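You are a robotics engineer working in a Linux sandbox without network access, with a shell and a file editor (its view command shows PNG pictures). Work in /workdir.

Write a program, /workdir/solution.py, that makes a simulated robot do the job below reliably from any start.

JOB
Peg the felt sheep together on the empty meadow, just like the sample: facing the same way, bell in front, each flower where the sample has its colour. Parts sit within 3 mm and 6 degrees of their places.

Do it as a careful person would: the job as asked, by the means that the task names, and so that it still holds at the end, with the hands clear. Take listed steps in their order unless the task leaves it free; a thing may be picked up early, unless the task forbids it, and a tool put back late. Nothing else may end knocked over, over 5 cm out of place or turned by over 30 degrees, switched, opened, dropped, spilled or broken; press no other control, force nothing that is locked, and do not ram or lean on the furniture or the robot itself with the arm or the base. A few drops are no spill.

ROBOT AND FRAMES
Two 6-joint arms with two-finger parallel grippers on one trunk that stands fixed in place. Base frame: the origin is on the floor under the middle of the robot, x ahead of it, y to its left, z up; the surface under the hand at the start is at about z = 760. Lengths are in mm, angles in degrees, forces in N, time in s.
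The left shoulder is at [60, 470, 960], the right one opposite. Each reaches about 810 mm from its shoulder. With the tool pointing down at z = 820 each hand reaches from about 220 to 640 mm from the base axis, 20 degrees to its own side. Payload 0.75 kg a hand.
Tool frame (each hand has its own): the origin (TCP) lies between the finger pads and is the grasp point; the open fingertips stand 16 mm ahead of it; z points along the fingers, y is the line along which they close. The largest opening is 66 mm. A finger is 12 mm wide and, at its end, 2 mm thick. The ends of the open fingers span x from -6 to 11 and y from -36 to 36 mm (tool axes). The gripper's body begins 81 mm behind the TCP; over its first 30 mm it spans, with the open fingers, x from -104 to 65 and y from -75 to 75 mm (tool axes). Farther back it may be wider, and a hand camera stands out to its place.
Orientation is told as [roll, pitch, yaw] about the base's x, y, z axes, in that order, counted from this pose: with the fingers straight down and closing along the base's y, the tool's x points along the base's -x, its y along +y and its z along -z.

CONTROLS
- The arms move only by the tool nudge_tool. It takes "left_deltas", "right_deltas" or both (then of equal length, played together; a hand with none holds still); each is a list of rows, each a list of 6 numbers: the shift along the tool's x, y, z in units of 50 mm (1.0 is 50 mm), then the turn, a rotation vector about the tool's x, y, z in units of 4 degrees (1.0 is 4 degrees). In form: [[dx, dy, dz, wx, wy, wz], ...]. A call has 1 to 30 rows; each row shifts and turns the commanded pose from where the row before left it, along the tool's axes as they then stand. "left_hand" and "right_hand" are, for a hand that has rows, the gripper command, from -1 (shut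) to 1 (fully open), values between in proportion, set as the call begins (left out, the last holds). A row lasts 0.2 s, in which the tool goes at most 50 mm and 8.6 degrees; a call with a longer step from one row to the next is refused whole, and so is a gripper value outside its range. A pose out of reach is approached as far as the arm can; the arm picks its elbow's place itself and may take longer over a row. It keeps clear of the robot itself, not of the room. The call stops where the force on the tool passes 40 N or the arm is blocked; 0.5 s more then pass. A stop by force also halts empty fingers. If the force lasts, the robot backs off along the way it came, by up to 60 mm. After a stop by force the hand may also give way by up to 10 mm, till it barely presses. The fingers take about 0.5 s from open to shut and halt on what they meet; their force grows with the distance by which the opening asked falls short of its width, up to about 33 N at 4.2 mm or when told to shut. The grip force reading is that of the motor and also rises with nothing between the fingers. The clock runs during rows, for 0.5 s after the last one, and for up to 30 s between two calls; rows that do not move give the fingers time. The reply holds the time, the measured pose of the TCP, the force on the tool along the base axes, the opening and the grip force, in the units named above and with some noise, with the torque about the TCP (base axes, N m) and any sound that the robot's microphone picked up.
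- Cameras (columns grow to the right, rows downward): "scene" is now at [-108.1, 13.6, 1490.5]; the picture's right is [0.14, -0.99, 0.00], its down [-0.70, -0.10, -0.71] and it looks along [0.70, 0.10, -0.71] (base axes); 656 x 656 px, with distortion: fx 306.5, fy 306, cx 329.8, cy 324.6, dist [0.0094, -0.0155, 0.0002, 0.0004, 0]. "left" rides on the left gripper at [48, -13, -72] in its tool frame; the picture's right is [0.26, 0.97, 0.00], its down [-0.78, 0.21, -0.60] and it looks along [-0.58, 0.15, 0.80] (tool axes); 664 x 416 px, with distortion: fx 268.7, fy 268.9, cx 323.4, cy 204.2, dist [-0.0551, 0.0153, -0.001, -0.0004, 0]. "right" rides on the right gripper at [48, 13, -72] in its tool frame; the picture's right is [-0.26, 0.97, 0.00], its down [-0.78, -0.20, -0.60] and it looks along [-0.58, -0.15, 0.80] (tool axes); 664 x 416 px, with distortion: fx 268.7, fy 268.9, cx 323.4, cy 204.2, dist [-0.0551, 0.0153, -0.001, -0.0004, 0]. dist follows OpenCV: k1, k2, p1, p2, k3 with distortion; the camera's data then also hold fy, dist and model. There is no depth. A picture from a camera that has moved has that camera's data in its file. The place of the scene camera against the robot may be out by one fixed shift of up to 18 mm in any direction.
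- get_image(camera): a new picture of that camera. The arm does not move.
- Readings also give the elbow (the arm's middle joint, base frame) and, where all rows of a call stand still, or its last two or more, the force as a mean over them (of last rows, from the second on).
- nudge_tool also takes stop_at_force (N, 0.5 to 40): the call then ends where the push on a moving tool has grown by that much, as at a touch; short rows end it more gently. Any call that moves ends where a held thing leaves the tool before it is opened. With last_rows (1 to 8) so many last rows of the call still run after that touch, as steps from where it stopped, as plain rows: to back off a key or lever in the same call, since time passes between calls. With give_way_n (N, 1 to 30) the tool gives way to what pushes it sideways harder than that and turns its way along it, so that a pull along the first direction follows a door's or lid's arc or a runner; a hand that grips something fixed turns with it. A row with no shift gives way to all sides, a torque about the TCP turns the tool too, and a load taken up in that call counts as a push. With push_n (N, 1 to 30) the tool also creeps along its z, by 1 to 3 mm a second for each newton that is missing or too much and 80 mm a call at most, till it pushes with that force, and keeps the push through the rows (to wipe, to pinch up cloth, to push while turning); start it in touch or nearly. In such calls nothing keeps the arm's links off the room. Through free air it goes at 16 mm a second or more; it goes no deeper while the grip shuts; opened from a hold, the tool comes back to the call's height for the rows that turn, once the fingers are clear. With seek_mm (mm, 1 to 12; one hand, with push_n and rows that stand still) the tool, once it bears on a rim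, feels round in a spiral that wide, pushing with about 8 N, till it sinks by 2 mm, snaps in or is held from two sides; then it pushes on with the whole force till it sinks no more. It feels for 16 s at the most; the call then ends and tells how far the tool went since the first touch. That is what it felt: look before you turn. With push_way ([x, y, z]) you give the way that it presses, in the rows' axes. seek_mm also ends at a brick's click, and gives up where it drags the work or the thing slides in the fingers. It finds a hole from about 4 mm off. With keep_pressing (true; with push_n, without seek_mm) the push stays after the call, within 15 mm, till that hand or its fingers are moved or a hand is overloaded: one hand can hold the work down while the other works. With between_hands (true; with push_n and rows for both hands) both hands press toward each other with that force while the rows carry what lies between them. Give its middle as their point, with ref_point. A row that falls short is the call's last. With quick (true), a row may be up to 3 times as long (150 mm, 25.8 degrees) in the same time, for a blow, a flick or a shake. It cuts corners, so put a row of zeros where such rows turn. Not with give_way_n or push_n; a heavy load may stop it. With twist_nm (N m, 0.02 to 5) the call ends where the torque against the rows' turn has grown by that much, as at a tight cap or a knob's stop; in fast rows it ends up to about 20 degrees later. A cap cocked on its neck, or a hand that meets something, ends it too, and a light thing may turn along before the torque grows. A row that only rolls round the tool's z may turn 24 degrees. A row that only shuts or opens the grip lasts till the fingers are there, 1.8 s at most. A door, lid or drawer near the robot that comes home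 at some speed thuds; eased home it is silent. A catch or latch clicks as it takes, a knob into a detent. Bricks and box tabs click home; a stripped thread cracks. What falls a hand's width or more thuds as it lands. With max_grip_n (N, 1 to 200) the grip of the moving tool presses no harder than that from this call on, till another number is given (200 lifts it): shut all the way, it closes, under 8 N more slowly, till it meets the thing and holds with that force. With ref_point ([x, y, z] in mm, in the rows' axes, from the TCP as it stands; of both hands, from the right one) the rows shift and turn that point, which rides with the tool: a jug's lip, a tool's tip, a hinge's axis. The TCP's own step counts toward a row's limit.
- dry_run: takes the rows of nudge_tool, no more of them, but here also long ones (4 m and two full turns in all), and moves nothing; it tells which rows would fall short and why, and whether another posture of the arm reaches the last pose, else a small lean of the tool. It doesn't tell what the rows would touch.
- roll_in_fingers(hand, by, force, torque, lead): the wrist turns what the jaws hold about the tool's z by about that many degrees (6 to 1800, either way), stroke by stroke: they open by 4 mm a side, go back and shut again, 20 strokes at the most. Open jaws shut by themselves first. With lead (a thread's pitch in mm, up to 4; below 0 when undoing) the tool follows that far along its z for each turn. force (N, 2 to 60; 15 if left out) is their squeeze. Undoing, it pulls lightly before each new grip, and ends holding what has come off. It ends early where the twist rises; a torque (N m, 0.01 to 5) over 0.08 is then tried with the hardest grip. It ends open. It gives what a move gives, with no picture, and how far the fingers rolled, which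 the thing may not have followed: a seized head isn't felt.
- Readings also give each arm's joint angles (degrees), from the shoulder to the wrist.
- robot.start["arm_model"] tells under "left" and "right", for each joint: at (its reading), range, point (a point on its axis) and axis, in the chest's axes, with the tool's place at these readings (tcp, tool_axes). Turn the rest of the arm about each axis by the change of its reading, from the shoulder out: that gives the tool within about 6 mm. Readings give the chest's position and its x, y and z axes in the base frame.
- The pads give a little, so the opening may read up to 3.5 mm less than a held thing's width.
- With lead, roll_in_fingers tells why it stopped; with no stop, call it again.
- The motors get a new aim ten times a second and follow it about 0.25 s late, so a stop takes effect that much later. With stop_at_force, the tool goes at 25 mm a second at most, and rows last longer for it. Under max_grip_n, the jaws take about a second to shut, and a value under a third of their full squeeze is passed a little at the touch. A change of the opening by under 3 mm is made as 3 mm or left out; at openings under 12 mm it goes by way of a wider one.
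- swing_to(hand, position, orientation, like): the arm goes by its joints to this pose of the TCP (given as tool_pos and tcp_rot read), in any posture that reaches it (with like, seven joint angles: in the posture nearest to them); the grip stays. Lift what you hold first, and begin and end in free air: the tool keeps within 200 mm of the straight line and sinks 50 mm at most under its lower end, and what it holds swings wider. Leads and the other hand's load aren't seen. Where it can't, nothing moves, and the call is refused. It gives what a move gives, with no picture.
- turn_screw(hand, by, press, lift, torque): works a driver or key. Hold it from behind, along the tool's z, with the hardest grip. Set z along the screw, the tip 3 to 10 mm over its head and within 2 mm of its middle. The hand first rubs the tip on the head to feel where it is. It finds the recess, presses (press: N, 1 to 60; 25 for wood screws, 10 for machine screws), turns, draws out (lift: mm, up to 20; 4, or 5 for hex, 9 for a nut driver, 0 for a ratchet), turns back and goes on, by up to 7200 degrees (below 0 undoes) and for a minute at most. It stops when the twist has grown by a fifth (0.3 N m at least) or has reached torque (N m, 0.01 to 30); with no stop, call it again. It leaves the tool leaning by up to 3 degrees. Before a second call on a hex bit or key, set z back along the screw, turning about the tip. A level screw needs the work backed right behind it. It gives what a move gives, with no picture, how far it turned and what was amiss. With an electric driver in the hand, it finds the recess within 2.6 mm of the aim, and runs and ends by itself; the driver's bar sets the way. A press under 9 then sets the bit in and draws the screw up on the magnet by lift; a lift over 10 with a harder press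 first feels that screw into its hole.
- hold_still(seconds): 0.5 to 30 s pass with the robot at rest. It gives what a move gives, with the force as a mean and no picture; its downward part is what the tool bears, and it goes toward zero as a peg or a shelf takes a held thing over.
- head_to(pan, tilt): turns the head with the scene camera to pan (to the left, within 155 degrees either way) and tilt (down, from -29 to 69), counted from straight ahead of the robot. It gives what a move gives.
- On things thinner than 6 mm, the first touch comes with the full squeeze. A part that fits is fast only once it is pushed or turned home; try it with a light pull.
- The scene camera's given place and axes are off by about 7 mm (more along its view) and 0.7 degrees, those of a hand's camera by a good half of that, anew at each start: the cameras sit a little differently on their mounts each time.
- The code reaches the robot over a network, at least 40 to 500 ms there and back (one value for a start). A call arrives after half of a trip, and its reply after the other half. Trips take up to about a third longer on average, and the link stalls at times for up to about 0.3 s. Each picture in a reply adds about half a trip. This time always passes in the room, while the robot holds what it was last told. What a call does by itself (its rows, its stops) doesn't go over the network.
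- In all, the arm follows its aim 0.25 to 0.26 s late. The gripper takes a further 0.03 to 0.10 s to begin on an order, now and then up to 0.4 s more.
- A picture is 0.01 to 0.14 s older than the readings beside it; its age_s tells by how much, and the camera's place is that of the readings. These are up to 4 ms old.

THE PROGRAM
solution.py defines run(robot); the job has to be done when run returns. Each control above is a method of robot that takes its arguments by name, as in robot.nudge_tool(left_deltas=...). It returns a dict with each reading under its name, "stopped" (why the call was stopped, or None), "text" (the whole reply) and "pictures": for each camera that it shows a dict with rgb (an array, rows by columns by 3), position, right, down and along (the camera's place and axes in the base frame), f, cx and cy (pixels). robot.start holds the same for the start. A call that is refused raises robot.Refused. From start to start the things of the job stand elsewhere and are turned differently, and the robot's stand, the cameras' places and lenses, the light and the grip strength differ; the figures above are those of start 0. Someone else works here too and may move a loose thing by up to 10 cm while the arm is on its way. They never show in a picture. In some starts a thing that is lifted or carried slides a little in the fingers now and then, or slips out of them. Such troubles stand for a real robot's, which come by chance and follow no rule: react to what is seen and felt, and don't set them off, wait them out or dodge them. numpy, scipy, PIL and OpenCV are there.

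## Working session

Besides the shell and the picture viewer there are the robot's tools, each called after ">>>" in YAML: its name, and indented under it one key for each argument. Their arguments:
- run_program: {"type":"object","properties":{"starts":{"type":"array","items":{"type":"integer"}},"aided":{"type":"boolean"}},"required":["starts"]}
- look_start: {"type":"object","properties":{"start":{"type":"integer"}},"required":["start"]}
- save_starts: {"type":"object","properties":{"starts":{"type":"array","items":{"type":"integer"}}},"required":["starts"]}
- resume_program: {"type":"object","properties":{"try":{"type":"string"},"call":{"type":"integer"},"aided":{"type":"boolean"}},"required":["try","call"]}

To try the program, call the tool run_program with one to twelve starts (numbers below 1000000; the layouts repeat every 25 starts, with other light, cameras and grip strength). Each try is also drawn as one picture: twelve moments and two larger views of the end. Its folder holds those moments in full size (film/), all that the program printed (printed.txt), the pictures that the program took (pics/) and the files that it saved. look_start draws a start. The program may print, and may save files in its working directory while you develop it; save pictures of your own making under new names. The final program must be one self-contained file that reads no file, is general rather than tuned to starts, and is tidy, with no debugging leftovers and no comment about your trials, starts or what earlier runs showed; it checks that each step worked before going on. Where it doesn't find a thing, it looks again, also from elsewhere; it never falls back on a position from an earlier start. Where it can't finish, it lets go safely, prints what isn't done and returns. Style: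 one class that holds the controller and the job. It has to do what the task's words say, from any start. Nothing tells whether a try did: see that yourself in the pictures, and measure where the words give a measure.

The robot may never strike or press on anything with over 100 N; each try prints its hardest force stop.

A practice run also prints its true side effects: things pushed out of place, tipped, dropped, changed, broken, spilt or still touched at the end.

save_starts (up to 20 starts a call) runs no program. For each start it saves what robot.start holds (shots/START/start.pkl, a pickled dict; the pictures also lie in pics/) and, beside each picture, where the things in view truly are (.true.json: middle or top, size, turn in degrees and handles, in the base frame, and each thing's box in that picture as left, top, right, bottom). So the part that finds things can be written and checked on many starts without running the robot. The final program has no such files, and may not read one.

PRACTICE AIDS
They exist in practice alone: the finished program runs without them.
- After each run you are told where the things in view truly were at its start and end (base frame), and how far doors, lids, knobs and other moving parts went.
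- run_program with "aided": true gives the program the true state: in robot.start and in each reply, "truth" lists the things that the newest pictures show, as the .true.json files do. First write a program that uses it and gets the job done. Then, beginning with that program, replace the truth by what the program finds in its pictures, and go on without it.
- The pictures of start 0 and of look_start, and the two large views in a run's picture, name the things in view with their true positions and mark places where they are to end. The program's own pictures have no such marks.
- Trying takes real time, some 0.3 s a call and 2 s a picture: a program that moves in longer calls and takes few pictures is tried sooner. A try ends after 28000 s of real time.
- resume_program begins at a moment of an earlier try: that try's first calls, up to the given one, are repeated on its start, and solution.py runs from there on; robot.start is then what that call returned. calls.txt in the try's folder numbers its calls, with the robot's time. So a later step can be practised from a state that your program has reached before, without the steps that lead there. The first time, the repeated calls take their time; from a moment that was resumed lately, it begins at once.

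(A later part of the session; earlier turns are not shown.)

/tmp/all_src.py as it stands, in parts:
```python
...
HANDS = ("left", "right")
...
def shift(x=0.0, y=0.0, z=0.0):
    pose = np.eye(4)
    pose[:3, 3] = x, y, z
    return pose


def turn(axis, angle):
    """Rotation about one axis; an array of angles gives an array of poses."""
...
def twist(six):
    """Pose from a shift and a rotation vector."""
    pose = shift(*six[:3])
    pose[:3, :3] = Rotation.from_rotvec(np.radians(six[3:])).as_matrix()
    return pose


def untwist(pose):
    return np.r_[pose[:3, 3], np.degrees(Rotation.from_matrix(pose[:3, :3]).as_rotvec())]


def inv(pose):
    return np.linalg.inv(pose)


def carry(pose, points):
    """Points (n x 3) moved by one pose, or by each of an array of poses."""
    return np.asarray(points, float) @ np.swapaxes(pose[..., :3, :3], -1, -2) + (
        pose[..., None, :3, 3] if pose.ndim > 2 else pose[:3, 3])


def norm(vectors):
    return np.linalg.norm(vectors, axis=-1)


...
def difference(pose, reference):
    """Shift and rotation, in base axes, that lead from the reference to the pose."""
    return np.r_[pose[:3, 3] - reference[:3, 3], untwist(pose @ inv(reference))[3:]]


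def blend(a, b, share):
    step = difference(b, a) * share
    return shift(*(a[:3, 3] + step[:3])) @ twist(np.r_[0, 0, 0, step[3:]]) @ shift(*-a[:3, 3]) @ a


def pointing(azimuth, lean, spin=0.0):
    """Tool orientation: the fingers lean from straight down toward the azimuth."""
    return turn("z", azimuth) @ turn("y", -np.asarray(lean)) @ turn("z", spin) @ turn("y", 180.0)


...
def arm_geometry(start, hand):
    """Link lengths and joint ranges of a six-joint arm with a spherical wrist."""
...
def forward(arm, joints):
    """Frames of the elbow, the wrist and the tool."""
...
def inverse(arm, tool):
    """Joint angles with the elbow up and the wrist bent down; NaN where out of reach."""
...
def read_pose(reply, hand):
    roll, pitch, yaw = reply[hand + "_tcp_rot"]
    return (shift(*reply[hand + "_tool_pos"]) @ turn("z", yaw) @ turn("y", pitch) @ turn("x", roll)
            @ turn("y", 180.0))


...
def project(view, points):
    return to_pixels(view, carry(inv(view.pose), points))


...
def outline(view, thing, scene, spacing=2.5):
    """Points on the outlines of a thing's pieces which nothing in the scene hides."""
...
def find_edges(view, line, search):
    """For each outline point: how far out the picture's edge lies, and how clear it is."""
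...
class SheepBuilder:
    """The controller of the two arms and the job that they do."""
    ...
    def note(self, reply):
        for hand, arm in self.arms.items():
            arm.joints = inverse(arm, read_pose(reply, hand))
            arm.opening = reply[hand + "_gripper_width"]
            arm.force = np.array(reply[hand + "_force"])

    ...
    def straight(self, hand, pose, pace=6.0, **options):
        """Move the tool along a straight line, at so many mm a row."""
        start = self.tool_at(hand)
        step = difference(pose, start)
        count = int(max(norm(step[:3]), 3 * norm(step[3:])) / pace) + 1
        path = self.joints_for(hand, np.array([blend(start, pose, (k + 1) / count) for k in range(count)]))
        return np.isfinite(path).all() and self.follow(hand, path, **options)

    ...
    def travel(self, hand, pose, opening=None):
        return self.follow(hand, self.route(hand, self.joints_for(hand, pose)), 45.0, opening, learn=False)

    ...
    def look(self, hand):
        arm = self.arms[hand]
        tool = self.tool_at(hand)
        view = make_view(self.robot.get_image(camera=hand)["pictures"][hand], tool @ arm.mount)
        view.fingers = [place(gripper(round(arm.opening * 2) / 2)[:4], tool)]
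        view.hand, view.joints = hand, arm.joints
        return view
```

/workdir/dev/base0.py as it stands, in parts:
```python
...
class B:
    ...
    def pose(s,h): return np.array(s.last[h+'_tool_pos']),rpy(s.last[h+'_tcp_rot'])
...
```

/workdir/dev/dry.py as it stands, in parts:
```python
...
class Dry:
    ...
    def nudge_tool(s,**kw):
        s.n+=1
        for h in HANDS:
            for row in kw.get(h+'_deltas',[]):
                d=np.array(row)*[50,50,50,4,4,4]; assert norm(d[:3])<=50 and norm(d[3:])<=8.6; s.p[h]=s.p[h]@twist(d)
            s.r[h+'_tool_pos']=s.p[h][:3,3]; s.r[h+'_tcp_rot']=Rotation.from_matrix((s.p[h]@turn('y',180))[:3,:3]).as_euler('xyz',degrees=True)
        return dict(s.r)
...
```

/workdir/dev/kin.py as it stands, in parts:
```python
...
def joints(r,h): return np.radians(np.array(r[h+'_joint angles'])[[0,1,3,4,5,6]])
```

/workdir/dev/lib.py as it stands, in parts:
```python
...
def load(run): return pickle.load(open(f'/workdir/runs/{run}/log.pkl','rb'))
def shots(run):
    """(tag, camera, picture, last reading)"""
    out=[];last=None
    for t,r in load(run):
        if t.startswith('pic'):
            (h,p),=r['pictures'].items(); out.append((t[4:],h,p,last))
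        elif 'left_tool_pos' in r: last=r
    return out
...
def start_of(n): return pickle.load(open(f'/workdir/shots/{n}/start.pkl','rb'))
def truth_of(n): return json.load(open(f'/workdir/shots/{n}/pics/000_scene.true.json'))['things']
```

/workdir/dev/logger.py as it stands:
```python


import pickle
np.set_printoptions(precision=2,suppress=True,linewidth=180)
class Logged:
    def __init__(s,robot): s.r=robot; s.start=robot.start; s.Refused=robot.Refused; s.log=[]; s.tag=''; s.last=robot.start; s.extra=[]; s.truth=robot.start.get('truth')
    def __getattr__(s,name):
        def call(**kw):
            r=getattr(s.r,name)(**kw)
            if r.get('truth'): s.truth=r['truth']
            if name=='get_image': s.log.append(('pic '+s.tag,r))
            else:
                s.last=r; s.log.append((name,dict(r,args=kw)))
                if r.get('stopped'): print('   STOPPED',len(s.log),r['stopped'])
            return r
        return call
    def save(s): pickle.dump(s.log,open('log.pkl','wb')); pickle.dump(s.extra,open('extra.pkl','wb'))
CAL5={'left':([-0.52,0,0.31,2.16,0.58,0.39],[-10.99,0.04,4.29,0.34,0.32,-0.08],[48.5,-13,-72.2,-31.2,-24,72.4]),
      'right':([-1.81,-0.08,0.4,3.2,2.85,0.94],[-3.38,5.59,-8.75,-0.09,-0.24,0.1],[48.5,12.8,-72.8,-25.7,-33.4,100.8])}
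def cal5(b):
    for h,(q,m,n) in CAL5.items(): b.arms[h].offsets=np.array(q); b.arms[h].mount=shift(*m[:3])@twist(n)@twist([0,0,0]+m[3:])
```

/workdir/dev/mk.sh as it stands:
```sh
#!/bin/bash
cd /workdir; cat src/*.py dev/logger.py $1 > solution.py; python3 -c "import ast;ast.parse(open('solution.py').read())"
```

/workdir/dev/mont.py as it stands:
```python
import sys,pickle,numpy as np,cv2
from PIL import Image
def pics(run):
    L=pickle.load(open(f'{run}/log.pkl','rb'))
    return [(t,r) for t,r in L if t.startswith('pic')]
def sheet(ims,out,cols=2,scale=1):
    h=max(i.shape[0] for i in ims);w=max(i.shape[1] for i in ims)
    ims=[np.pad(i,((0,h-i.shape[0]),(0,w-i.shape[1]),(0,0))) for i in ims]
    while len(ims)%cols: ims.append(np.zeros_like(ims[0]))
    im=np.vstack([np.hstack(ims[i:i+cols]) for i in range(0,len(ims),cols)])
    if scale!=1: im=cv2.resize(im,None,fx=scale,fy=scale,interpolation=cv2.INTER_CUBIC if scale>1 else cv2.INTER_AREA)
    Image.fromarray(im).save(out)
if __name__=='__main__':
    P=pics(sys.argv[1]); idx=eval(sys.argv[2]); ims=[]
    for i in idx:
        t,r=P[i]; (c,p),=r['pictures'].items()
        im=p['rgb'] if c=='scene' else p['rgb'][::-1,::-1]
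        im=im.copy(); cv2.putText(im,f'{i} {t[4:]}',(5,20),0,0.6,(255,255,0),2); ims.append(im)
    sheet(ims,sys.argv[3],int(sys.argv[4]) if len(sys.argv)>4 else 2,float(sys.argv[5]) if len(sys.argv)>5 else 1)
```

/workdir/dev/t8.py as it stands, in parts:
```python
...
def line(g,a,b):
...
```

```bash
cd /workdir && python3 - <<'E'
exec(open('/workdir/dev/lib.py').read())
st=start_of(5);arm={h:arm_geometry(st,h) for h in HANDS};aim={h:read_pose(st,h) for h in HANDS}
for k,(t,r) in enumerate(load('007_start5')):
    if t!='nudge_tool': continue
    for h in HANDS:
        rows=r['args'].get(h+'_deltas')
        if rows:
            for row in rows: aim[h]=aim[h]@twist(np.array(row)*[50,50,50,4,4,4])
            if len(rows)<30 and (k<170 and k%3==0 or k%12==0): print(k,h,len(rows),inverse(arm[h],read_pose(r,h)).round(0),inverse(arm[h],aim[h])-inverse(arm[h],read_pose(r,h)),difference(aim[h],read_pose(r,h)))
print(r['text'])
E
cat > dev/e5.py <<'E'

def run(robot):
    R=Logged(robot); b=SheepBuilder(R); cal5(b); h='right'; a=b.arms[h]
    def step(dq,n=1):
        goal=forward(a,inverse(a,a.aim)+dq)[2]
        rows=[(untwist(inv(a.aim)@goal)/[50,50,50,4,4,4]).tolist()]+[[0.]*6]*(n-1)
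        r=R.nudge_tool(right_deltas=rows); b.note(r); a.aim=goal
        R.extra.append((R.tag,inverse(a,a.aim),a.joints.copy(),r['t'],r['right_force']))
    try:
        b.travel(h,shift(500,-60,870)@pointing(43,30))
        R.tag='still'
        for k in range(6): step(np.zeros(6))
        for j,s in((0,0.05),(1,0.12),(2,0.12)):
            R.tag=f'j{j}'
            for way,n in((1,22),(-1,26)):
                for k in range(n): step(np.eye(6)[j]*s*way)
        R.tag='all'
        for way,n in((1,24),(-1,24)):
            for k in range(n): step(np.array([.05,.12,-.12,.1,.1,.1])*way)
    finally: R.save()
E
dev/mk.sh dev/e5.py
```

```text
0 left 16 [ 24. -19. 115.  -2.  72.  -2.] [-0.04 -0.1   0.28 -0.68 -0.1   0.  ] [ 0.18  2.59 -0.99  0.65 -0.2  -0.04]
15 right 2 [ 46.  27. 102.   4.  65. 147.] [ 0.11  0.71 -0.21 -0.41  0.04  0.24] [ 0.02 -0.8  -3.99 -0.66  0.12  0.13]
54 right 14 [ 45.  39.  79. -12.  59.  76.] [ 0.38  0.18  1.2  -0.46 -1.14  0.66] [-3.99 -0.48 -6.97 -0.27 -0.07  0.16]
57 right 9 [ 15.  37.  91.  58.  50. 123.] [-0.16  0.37  0.44 -0.11 -0.52 -0.46] [-0.98 -2.91 -6.14 -0.53  0.12 -0.11]
81 right 26 [ 25. -18. 113.  -2.  71.  -3.] [ 0.35 -0.89  1.96 -0.86 -1.55  0.89] [-2.86 -2.29 -5.62 -0.35 -0.74 -0.35]
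99 left 25 [  44.   47.   66.   -8.   61. -150.] [ 0.27  0.84  0.06 -0.   -0.2   0.18] [-3.21 -0.56 -8.35  0.46  0.5  -0.12]
102 left 16 [40. 50. 60.  6. 74. 42.] [-0.06  0.21  0.25  0.11 -0.59  0.31] [ 0.39  0.05 -3.21 -0.12 -0.04  0.46]
105 left 15 [ 52.  13. 135. -11.  13.  -2.] [ 0.07  0.64  0.21  0.65 -0.44 -0.63] [-2.22  0.85 -4.31  0.22  0.43 -0.16]
108 left 14 [  24.   27.  128.   84.   47. -146.] [-0.15  0.38  0.25  0.44 -0.21 -0.19] [-0.47  1.69 -3.07  0.23  0.41  0.52]
138 left 27 [  59.   31.   94.  -10.   50. -133.] [0.53 0.25 0.13 0.27 0.04 0.52] [-5.03 -1.27 -2.69  0.18  0.4   0.15]
141 left 27 [54. 43. 75. 13. 85. 25.] [ 0.07  0.29  0.92  0.43 -0.28  0.52] [-4.45  2.78 -5.39  0.77  0.75  0.66]
156 left 17 [  55.   41.   73.    7.   64. -100.] [ 0.51  0.19  1.17  0.29 -1.04  0.16] [-6.41 -0.1  -7.24  0.16  0.38 -0.12]
165 right 10 [53. 40. 68. -3. 60. -1.] [ 0.14  0.36  1.09 -0.1  -1.35  0.03] [-1.82 -0.43 -8.78 -0.12  0.01  0.2 ]
168 right 7 [52. 40. 68. -3. 60. -1.] [ 0.39 -1.43  1.62 -0.16 -1.76  0.78] [-2.7   2.36  6.23  1.32 -0.93 -0.22]
180 right 2 [53. 40. 67. -3. 61. -0.] [ 0.33 -1.55  1.58  0.05 -1.95  0.51] [-2.07  3.2   7.67  1.66 -1.03 -0.08]
192 right 1 [53. 40. 69. -3. 58. -0.] [-0.33  0.29  1.09 -0.16 -1.27  0.41] [ 1.72 -3.68 -8.07 -0.09  0.03 -0.61]
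204 right 15 [52. 40. 68. -3. 59. -0.] [ 0.    0.53  0.09 -0.38 -1.66  0.65] [ 3.35  2.82 -4.42  0.73 -0.8  -0.42]
216 right 3 [44. 43. 67. -1. 29. -2.] [ 0.52  0.52  0.42 -1.39 -1.6   1.02] [-1.47  3.93 -5.28  0.04 -0.91  0.28]
228 right 2 [44. 43. 66. -3. 29. -2.] [ 0.48  0.75 -0.53 -1.14 -1.05  1.59] [ 0.3   5.65 -2.33  0.62 -0.62 -0.27]
240 right 15 [44. 43. 66. -2. 30. -2.] [ 0.63 -0.9   0.31 -1.56 -1.28  1.78] [-1.21  5.65 11.22  1.15 -1.55 -0.12]
t: 734.6
left_tool_pos: [337.9, 354.7, 1038.7]
left_tcp_rot: [2.2, -12.0, -26.8]
left_force: [-1.3, -0.9, 0.7]
left_torque: [0.01, -0.01, 0.05]
left_gripper_width: 66.0
left_grip_force: 0.1
left_joint angles: [23.6, -18.7, 0.0, 114.4, -1.7, 72.2, -2.7]
left_elbow: [24.1, 486.0, 1263.0]
right_tool_pos: [350.4, -347.3, 1045.8]
right_tcp_rot: [-3.9, -15.1, 28.4]
right_force: [2.3, 0.9, 1.6]
right_torque: [0.01, -0.03, 0.0]
right_gripper_width: 66.0
right_grip_force: 0.0
right_joint angles: [24.8, -18.0, 0.0, 112.9, -3.1, 69.9, -2.5]
right_elbow: [26.9, -485.1, 1264.0]
right joints allow a turn about the tool's z of: [170.0, -170.0]
chest position: [-0.1, -0.0, 960.1]
chest axes: [[1.0, 0.0, 0.0], [0.0, 1.0, 0.0], [0.0, 0.0, 1.0]]
head pan, tilt: [-7.6, 46.4]
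```

>>> run_program:
  starts: [5]
  aided: true

```text
start 5: the program ran to its end; ended at 155 s after 199 calls; force stops 0; side effects: none; picture: runs/008_start5/film.png
truly, at the start (base frame, mm): green meadow base middle [412.0, -42.0, 770.0], turned -92.0 degrees; black sheep leg middle [267.0, 3.0, 792.0], turned -92.0 degrees; black sheep leg middle [307.0, 2.0, 792.0], turned -92.0 degrees; black sheep leg middle [266.0, -35.0, 792.0], turned -92.0 degrees; black sheep leg middle [305.0, -36.0, 792.0], turned -92.0 degrees; yellow felt flower middle [262.0, -157.0, 785.0], turned -92.0 degrees; pink felt flower middle [263.0, -115.0, 785.0], turned -92.0 degrees; blue felt flower middle [302.0, -158.0, 785.0], turned -92.0 degrees; orange felt flower middle [303.0, -116.0, 785.0], turned -92.0 degrees; woolly sheep body middle [494.0, -195.0, 796.0], turned -86.0 degrees; red bell collar middle [387.0, -197.0, 764.0], turned 32.0 degrees; black sheep head middle [284.0, -226.0, 777.0], turned 142.0 degrees; black sheep ear middle [444.0, 101.0, 764.0], turned -64.0 degrees; black sheep ear middle [322.0, 159.0, 764.0], turned 24.0 degrees; cream wool tuft middle [410.0, 144.0, 774.0], turned 94.0 degrees; cream wool tuft middle [287.0, 89.0, 774.0], turned -75.0 degrees
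truly, at the end (base frame, mm): green meadow base middle [412.0, -42.0, 770.0], turned -92.0 degrees; black sheep leg middle [267.0, 3.0, 792.0], turned -92.0 degrees; black sheep leg middle [307.0, 2.0, 792.0], turned -92.0 degrees; black sheep leg middle [266.0, -35.0, 792.0], turned -92.0 degrees; black sheep leg middle [305.0, -36.0, 792.0], turned -92.0 degrees; yellow felt flower middle [262.0, -157.0, 785.0], turned -92.0 degrees; pink felt flower middle [263.0, -115.0, 785.0], turned -92.0 degrees; blue felt flower middle [302.0, -158.0, 785.0], turned -92.0 degrees; orange felt flower middle [303.0, -116.0, 785.0], turned -92.0 degrees; woolly sheep body middle [494.0, -195.0, 796.0], turned -86.0 degrees; red bell collar middle [387.0, -197.0, 764.0], turned 32.0 degrees; black sheep head middle [284.0, -226.0, 777.0], turned 142.0 degrees; black sheep ear middle [444.0, 101.0, 764.0], turned -64.0 degrees; black sheep ear middle [322.0, 159.0, 764.0], turned 24.0 degrees; cream wool tuft middle [410.0, 144.0, 774.0], turned 94.0 degrees; cream wool tuft middle [287.0, 89.0, 774.0], turned -75.0 degrees
```

```bash
cd /workdir && python3 -c "import matplotlib" ; cat > dev/plot.py <<'E'
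import numpy as np,cv2
def plot(series,title='',size=(520,330)):
    im=np.full((size[1],size[0],3),255,np.uint8)
    X=np.concatenate([s[0] for s in series]);Y=np.concatenate([s[1] for s in series])
    x0,x1,y0,y1=X.min(),X.max()+1e-6,Y.min(),Y.max()+1e-6
    f=lambda x,y:(int(45+(x-x0)/(x1-x0)*(size[0]-55)),int(size[1]-20-(y-y0)/(y1-y0)*(size[1]-45)))
    for v in np.linspace(y0,y1,5): cv2.line(im,f(x0,v),f(x1,v),(225,225,225)); cv2.putText(im,f'{v:.2f}',(0,f(x0,v)[1]),0,0.4,(0,0,0))
    for v in np.linspace(x0,x1,5): cv2.putText(im,f'{v:.2f}',(f(v,y0)[0]-25,size[1]-4),0,0.4,(0,0,0))
    for (x,y),c in zip(series,[(220,0,0),(0,140,0),(0,0,220),(200,130,0),(160,0,160),(0,150,150)]):
        P=[f(a,b) for a,b in zip(x,y)]
        for a,b in zip(P,P[1:]): cv2.line(im,a,b,c,1,cv2.LINE_AA)
        for a in P: cv2.circle(im,a,2,c,-1)
    cv2.putText(im,title,(50,14),0,0.5,(0,0,0)); return im
E
python3 - <<'E'
exec(open('/workdir/dev/lib.py').read())
from plot import plot
X=pickle.load(open('runs/008_start5/extra.pkl','rb'))
C=np.array([x[1] for x in X]);Q=np.array([x[2] for x in X]);n=np.arange(len(X))
sheet([plot([(n,C[:,j]-Q[0,j]),(n,Q[:,j]-Q[0,j])],f'q{j+1} cmd red, meas green',(820,330)) for j in range(6)],'v_a.png',2)
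E
```

```text
Traceback (most recent call last):
  File "<string>", line 1, in <module>
    import matplotlib
ModuleNotFoundError: No module named 'matplotlib'
```

View /workdir/v_a.png

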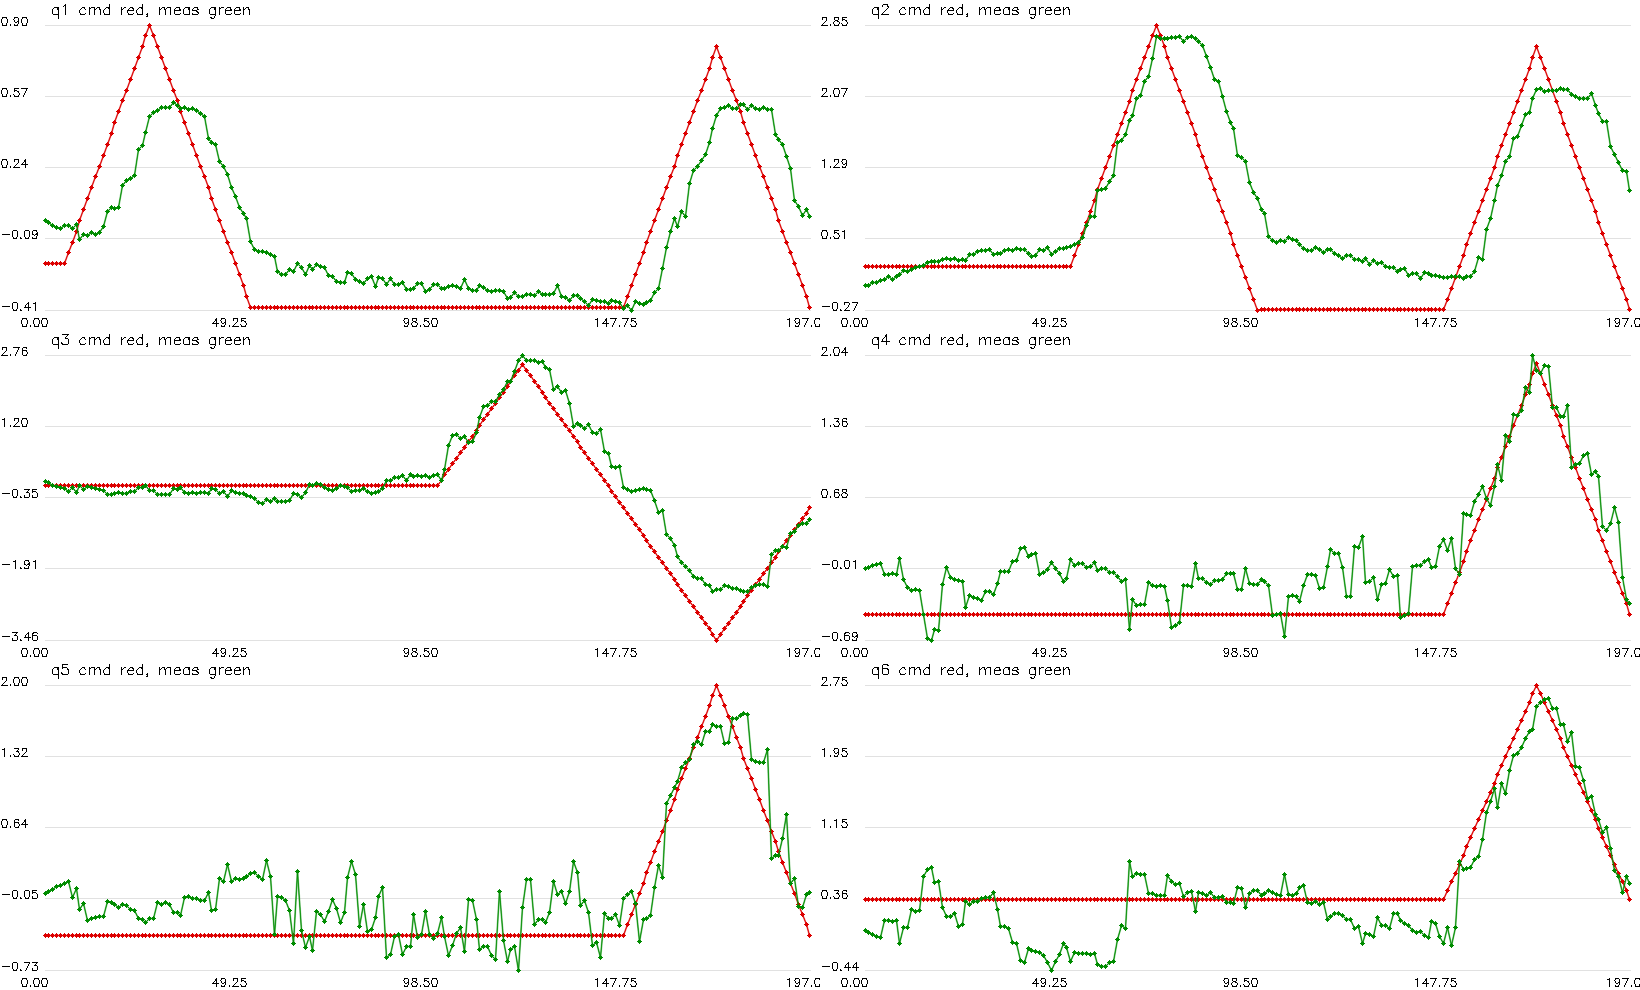

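```bash
cd /workdir && python3 - <<'E'
exec(open('/workdir/dev/lib.py').read())
from plot import plot
X=pickle.load(open('runs/008_start5/extra.pkl','rb'));a=arm_geometry(start_of(5),'right')
C=np.array([x[1] for x in X]);Q=np.array([x[2] for x in X]);n=np.arange(len(X))
P=forward(a,Q)[2];PC=forward(a,C)[2];ref=P[0]
R=turn('z',-43)[:3,:3]
D=np.array([np.r_[R@difference(p,ref)[:3],R@difference(p,ref)[3:]] for p in P]);DC=np.array([np.r_[R@difference(p,ref)[:3],R@difference(p,ref)[3:]] for p in PC])
sheet([plot([(n,D[:,j]-DC[:,j])],['radial','tangential','z','rot radial','rot tang','rot z'][j]+' meas-cmd',(820,300)) for j in range(6)],'v_a.png',2)
L=[r for t,r in load('008_start5')][-198:]
J=np.array([np.array(r['right_joint angles'])[[0,1,3,4,5,6]] for r in L]);print((J-Q).std(0),(J-Q).mean(0))
print(np.diff([x[3] for x in X])[:30])
E
```

```text
[0.03 0.04 0.06 0.08 0.07 0.09] [ 0.01 -0.01  0.   -0.01  0.05 -0.03]
[0.8 0.7 0.8 0.8 0.7 0.8 0.7 0.8 0.7 0.8 0.8 0.7 0.8 0.7 0.8 0.7 0.8 0.7 0.8 0.9 0.7 0.8 0.7 0.8 0.8 0.7 0.8 0.7 0.8 0.7]
```

View /workdir/v_a.png

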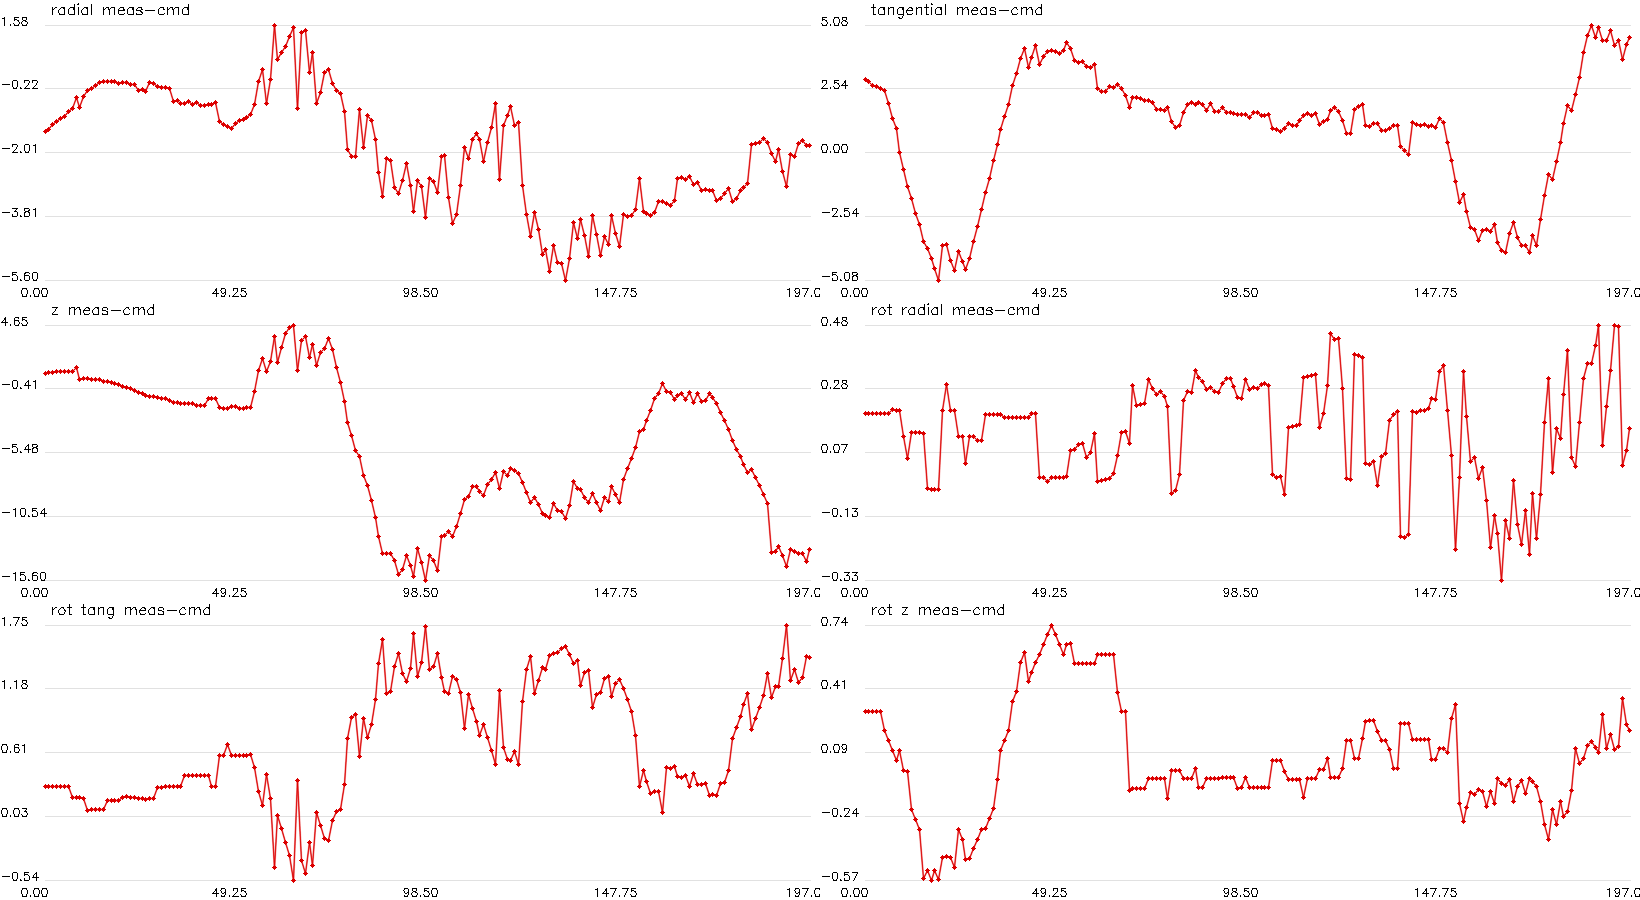

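```bash
cd /workdir && cat > dev/e5.py <<'E'

def run(robot):
    R=Logged(robot); b=SheepBuilder(R); cal5(b); h='right'; a=b.arms[h]
    def step(dq,n=1,pad=0,**kw):
        goal=forward(a,inverse(a,a.aim)+dq)[2]
        P=[blend(a.aim,goal,k/n) for k in range(n+1)]
        rows=[(untwist(inv(p)@q)/[50,50,50,4,4,4]).tolist() for p,q in zip(P,P[1:])]+[[0.]*6]*pad
        r=R.nudge_tool(right_deltas=rows,**kw); b.note(r); a.aim=goal
        R.extra.append((R.tag,inverse(a,a.aim),a.joints.copy(),r['t'],r['right_force']))
        return r
    try:
        for tag,s,n,pad,kw in(('plain',.12,1,0,{}),('pad',.12,1,3,{}),('fine',.12,5,0,{}),('tiny',.03,1,0,{}),('big',.4,1,0,{}),('quick',.12,1,0,dict(quick=True)),('stop',.12,1,0,dict(stop_at_force=39)),('give',.12,1,0,dict(give_way_n=30))):
            b.straight(h,shift(500,-60,930)@pointing(43,30),20) if R.extra else b.travel(h,shift(500,-60,930)@pointing(43,30))
            step(np.array([0,2.,0,0,0,0]),4); R.extra.pop()
            R.tag=tag
            for k in range(16): r=step(np.eye(6)[1]*s,n,pad,**kw)
            print(tag,r['text'][:200] if kw else '')
    finally: R.save()
E
dev/mk.sh dev/e5.py
```

```text
(no output)
```

>>> run_program:
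  starts: [5]
  aided: true

```text
start 5: the program ran to its end; ended at 142 s after 144 calls; force stops 0; side effects: none; picture: runs/009_start5/film.png
truly, at the start (base frame, mm): green meadow base middle [412.0, -42.0, 770.0], turned -92.0 degrees; black sheep leg middle [267.0, 3.0, 792.0], turned -92.0 degrees; black sheep leg middle [307.0, 2.0, 792.0], turned -92.0 degrees; black sheep leg middle [266.0, -35.0, 792.0], turned -92.0 degrees; black sheep leg middle [305.0, -36.0, 792.0], turned -92.0 degrees; yellow felt flower middle [262.0, -157.0, 785.0], turned -92.0 degrees; pink felt flower middle [263.0, -115.0, 785.0], turned -92.0 degrees; blue felt flower middle [302.0, -158.0, 785.0], turned -92.0 degrees; orange felt flower middle [303.0, -116.0, 785.0], turned -92.0 degrees; woolly sheep body middle [494.0, -195.0, 796.0], turned -86.0 degrees; red bell collar middle [387.0, -197.0, 764.0], turned 32.0 degrees; black sheep head middle [284.0, -226.0, 777.0], turned 142.0 degrees; black sheep ear middle [444.0, 101.0, 764.0], turned -64.0 degrees; black sheep ear middle [322.0, 159.0, 764.0], turned 24.0 degrees; cream wool tuft middle [410.0, 144.0, 774.0], turned 94.0 degrees; cream wool tuft middle [287.0, 89.0, 774.0], turned -75.0 degrees
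truly, at the end (base frame, mm): green meadow base middle [412.0, -42.0, 770.0], turned -92.0 degrees; black sheep leg middle [267.0, 3.0, 792.0], turned -92.0 degrees; black sheep leg middle [307.0, 2.0, 792.0], turned -92.0 degrees; black sheep leg middle [266.0, -35.0, 792.0], turned -92.0 degrees; black sheep leg middle [305.0, -36.0, 792.0], turned -92.0 degrees; yellow felt flower middle [262.0, -157.0, 785.0], turned -92.0 degrees; pink felt flower middle [263.0, -115.0, 785.0], turned -92.0 degrees; blue felt flower middle [302.0, -158.0, 785.0], turned -92.0 degrees; orange felt flower middle [303.0, -116.0, 785.0], turned -92.0 degrees; woolly sheep body middle [494.0, -195.0, 796.0], turned -86.0 degrees; red bell collar middle [387.0, -197.0, 764.0], turned 32.0 degrees; black sheep head middle [284.0, -226.0, 777.0], turned 142.0 degrees; black sheep ear middle [444.0, 101.0, 764.0], turned -64.0 degrees; black sheep ear middle [322.0, 159.0, 764.0], turned 24.0 degrees; cream wool tuft middle [410.0, 144.0, 774.0], turned 94.0 degrees; cream wool tuft middle [287.0, 89.0, 774.0], turned -75.0 degrees
plain 
pad 
fine 
tiny 
big 
quick t: 112.8
left_tool_pos: [389.5, 148.2, 971.8]
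left_tcp_rot: [0.7, 1.1, -0.2]
left_force: [0.1, 0.1, -1.1]
left_torque: [0.0, 0.01, -0.02]
left_gripper_width: 66.0
left_grip_force: 0.0
left_joint angle
stop t: 127.2
left_tool_pos: [389.5, 148.2, 971.8]
left_tcp_rot: [0.7, 1.1, -0.2]
left_force: [0.6, 0.3, 0.4]
left_torque: [0.02, -0.02, 0.02]
left_gripper_width: 66.0
left_grip_force: 0.1
left_joint angle
give t: 141.8
left_tool_pos: [389.5, 148.2, 971.8]
left_tcp_rot: [0.7, 1.1, -0.3]
left_force: [-0.3, 0.0, 0.0]
left_torque: [-0.02, 0.0, -0.01]
left_gripper_width: 66.0
left_grip_force: 0.1
left_joint angl
```

```bash
cd /workdir && python3 - <<'E'
exec(open('/workdir/dev/lib.py').read())
from plot import plot
X=pickle.load(open('runs/009_start5/extra.pkl','rb'));a=arm_geometry(start_of(5),'right')
ims=[]
for k in range(0,len(X),16):
    x=X[k:k+16];C=np.array([y[1] for y in x]);Q=np.array([y[2] for y in x]);n=np.arange(len(x))
    ims.append(plot([(n,(Q-C)[:,j]) for j in(1,2,4,3)],x[0][0]+' q2 r, q3 g, q5 b, q4 o',(410,300)))
sheet(ims,'v_a.png',4)
E
```

```text
(no output)
```

View /workdir/v_a.png

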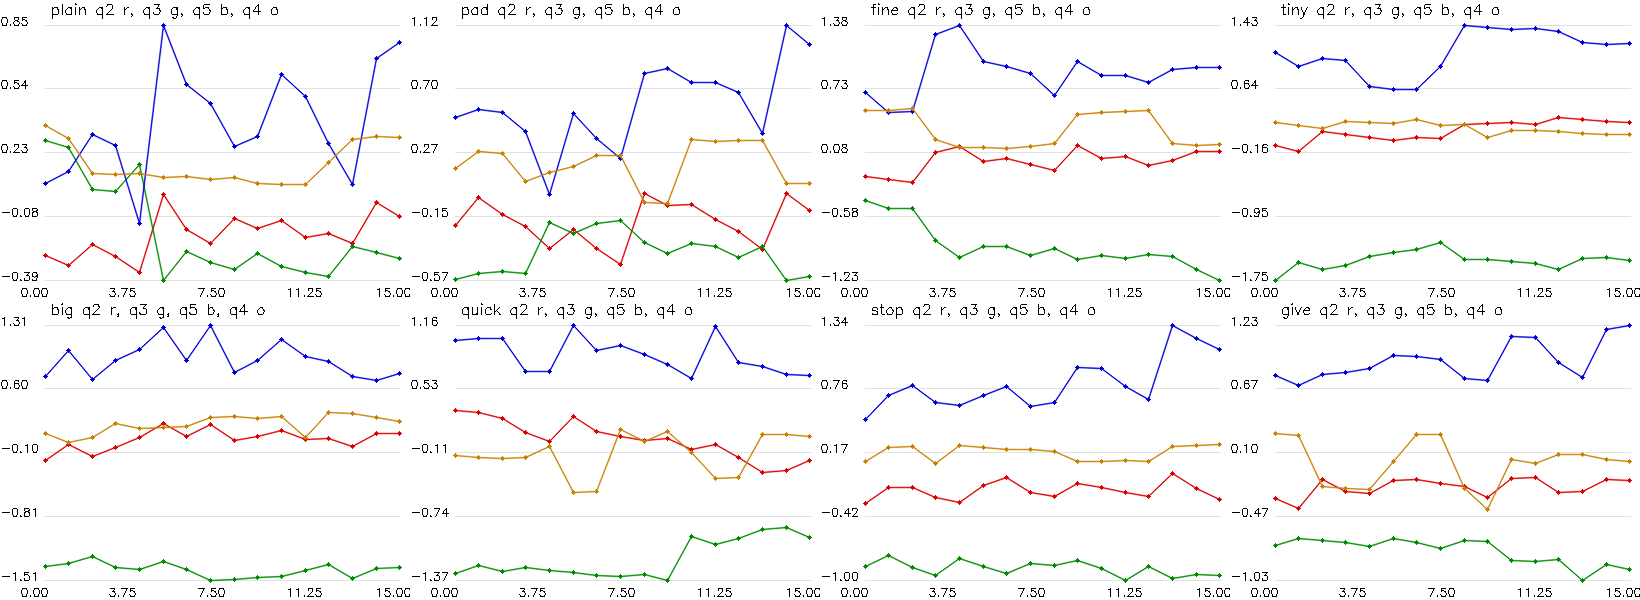

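```bash
cd /workdir && cat >> dev/lib.py <<'E'
exec(open('/workdir/dev/logger.py').read())
def builder5():
    b=SheepBuilder(Record(start=start_of(5))); cal5(b); return b
def views_of(run,b=None,tags=None):
    b=b or builder5(); out=[]
    for t,h,p,r in shots(run):
        if h=='scene' or (tags and t not in tags): continue
        b.note(r); b.robot.get_image=lambda camera:{'pictures':{h:p}}
        v=b.look(h); v.tag=t; out.append(v)
    return out
def tile(v,point,mm=70,px=270,label=''):
    c=project(v,np.array([point],float))[0]; s=mm*268/norm(np.array(point)-v.pose[:3,3]); z=px/s
    up=project(v,np.array([point])+[0,0,5.])[0]-c; ang=np.degrees(np.arctan2(up[0],-up[1]))
    M=cv2.getRotationMatrix2D(tuple(c),ang,z); M[:,2]+=px/2-c
    im=cv2.warpAffine(np.clip(v.rgb,0,255),M,(px,px),flags=cv2.INTER_CUBIC)
    im=(255*(np.clip(im,0,255)/255)**0.7).astype(np.uint8); cv2.putText(im,label,(3,14),0,0.45,(255,255,255),3);cv2.putText(im,label,(3,14),0,0.45,(0,0,160),1)
    return im,M
def over(v,things,point=None,mm=70,px=270,label='',others=(),search=2.5):
    if point is None: point=carry(things[0].pose,np.mean([p.centre for p in things[0].shape[:2]],0))
    im,M=tile(v,point,mm,px,label)
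    for t in things:
        l=outline(v,t,list(things)+list(others)+list(getattr(v,'fingers',())))
        if not len(l.pixels): continue
        off,w=find_edges(v,l,search)
        for p,n,d,k in zip(l.pixels,l.normals,off,w):
            a=((M@np.r_[p,1])*8).astype(int);b=((M@np.r_[p+n*d,1])*8).astype(int)
            if k>0.2: cv2.line(im,tuple(a),tuple(b),(255,255,0),1,cv2.LINE_AA,3)
            cv2.circle(im,tuple(a),8,(0,255,255) if k>0.2 else (255,0,0),-1,cv2.LINE_AA,3)
    return im
E
python3 - <<'E'
exec(open('/workdir/dev/lib.py').read())
V=views_of('007_start5');T=truth_of(5)
I=dict(head=(11,80),collar=(10,60),body=(9,130),flower=(7,65),ear1=(12,50),ear2=(13,50),tuft=(15,50),leg=(2,80))
ims=[tile(v,T[I[v.tag][0]]['centre'],I[v.tag][1],236,f'{k} {v.tag}')[0] for k,v in enumerate(V)]
sheet(ims[:28],'v_a.png',7);sheet(ims[27:],'v_b.png',7)
E
```

```text
(no output)
```

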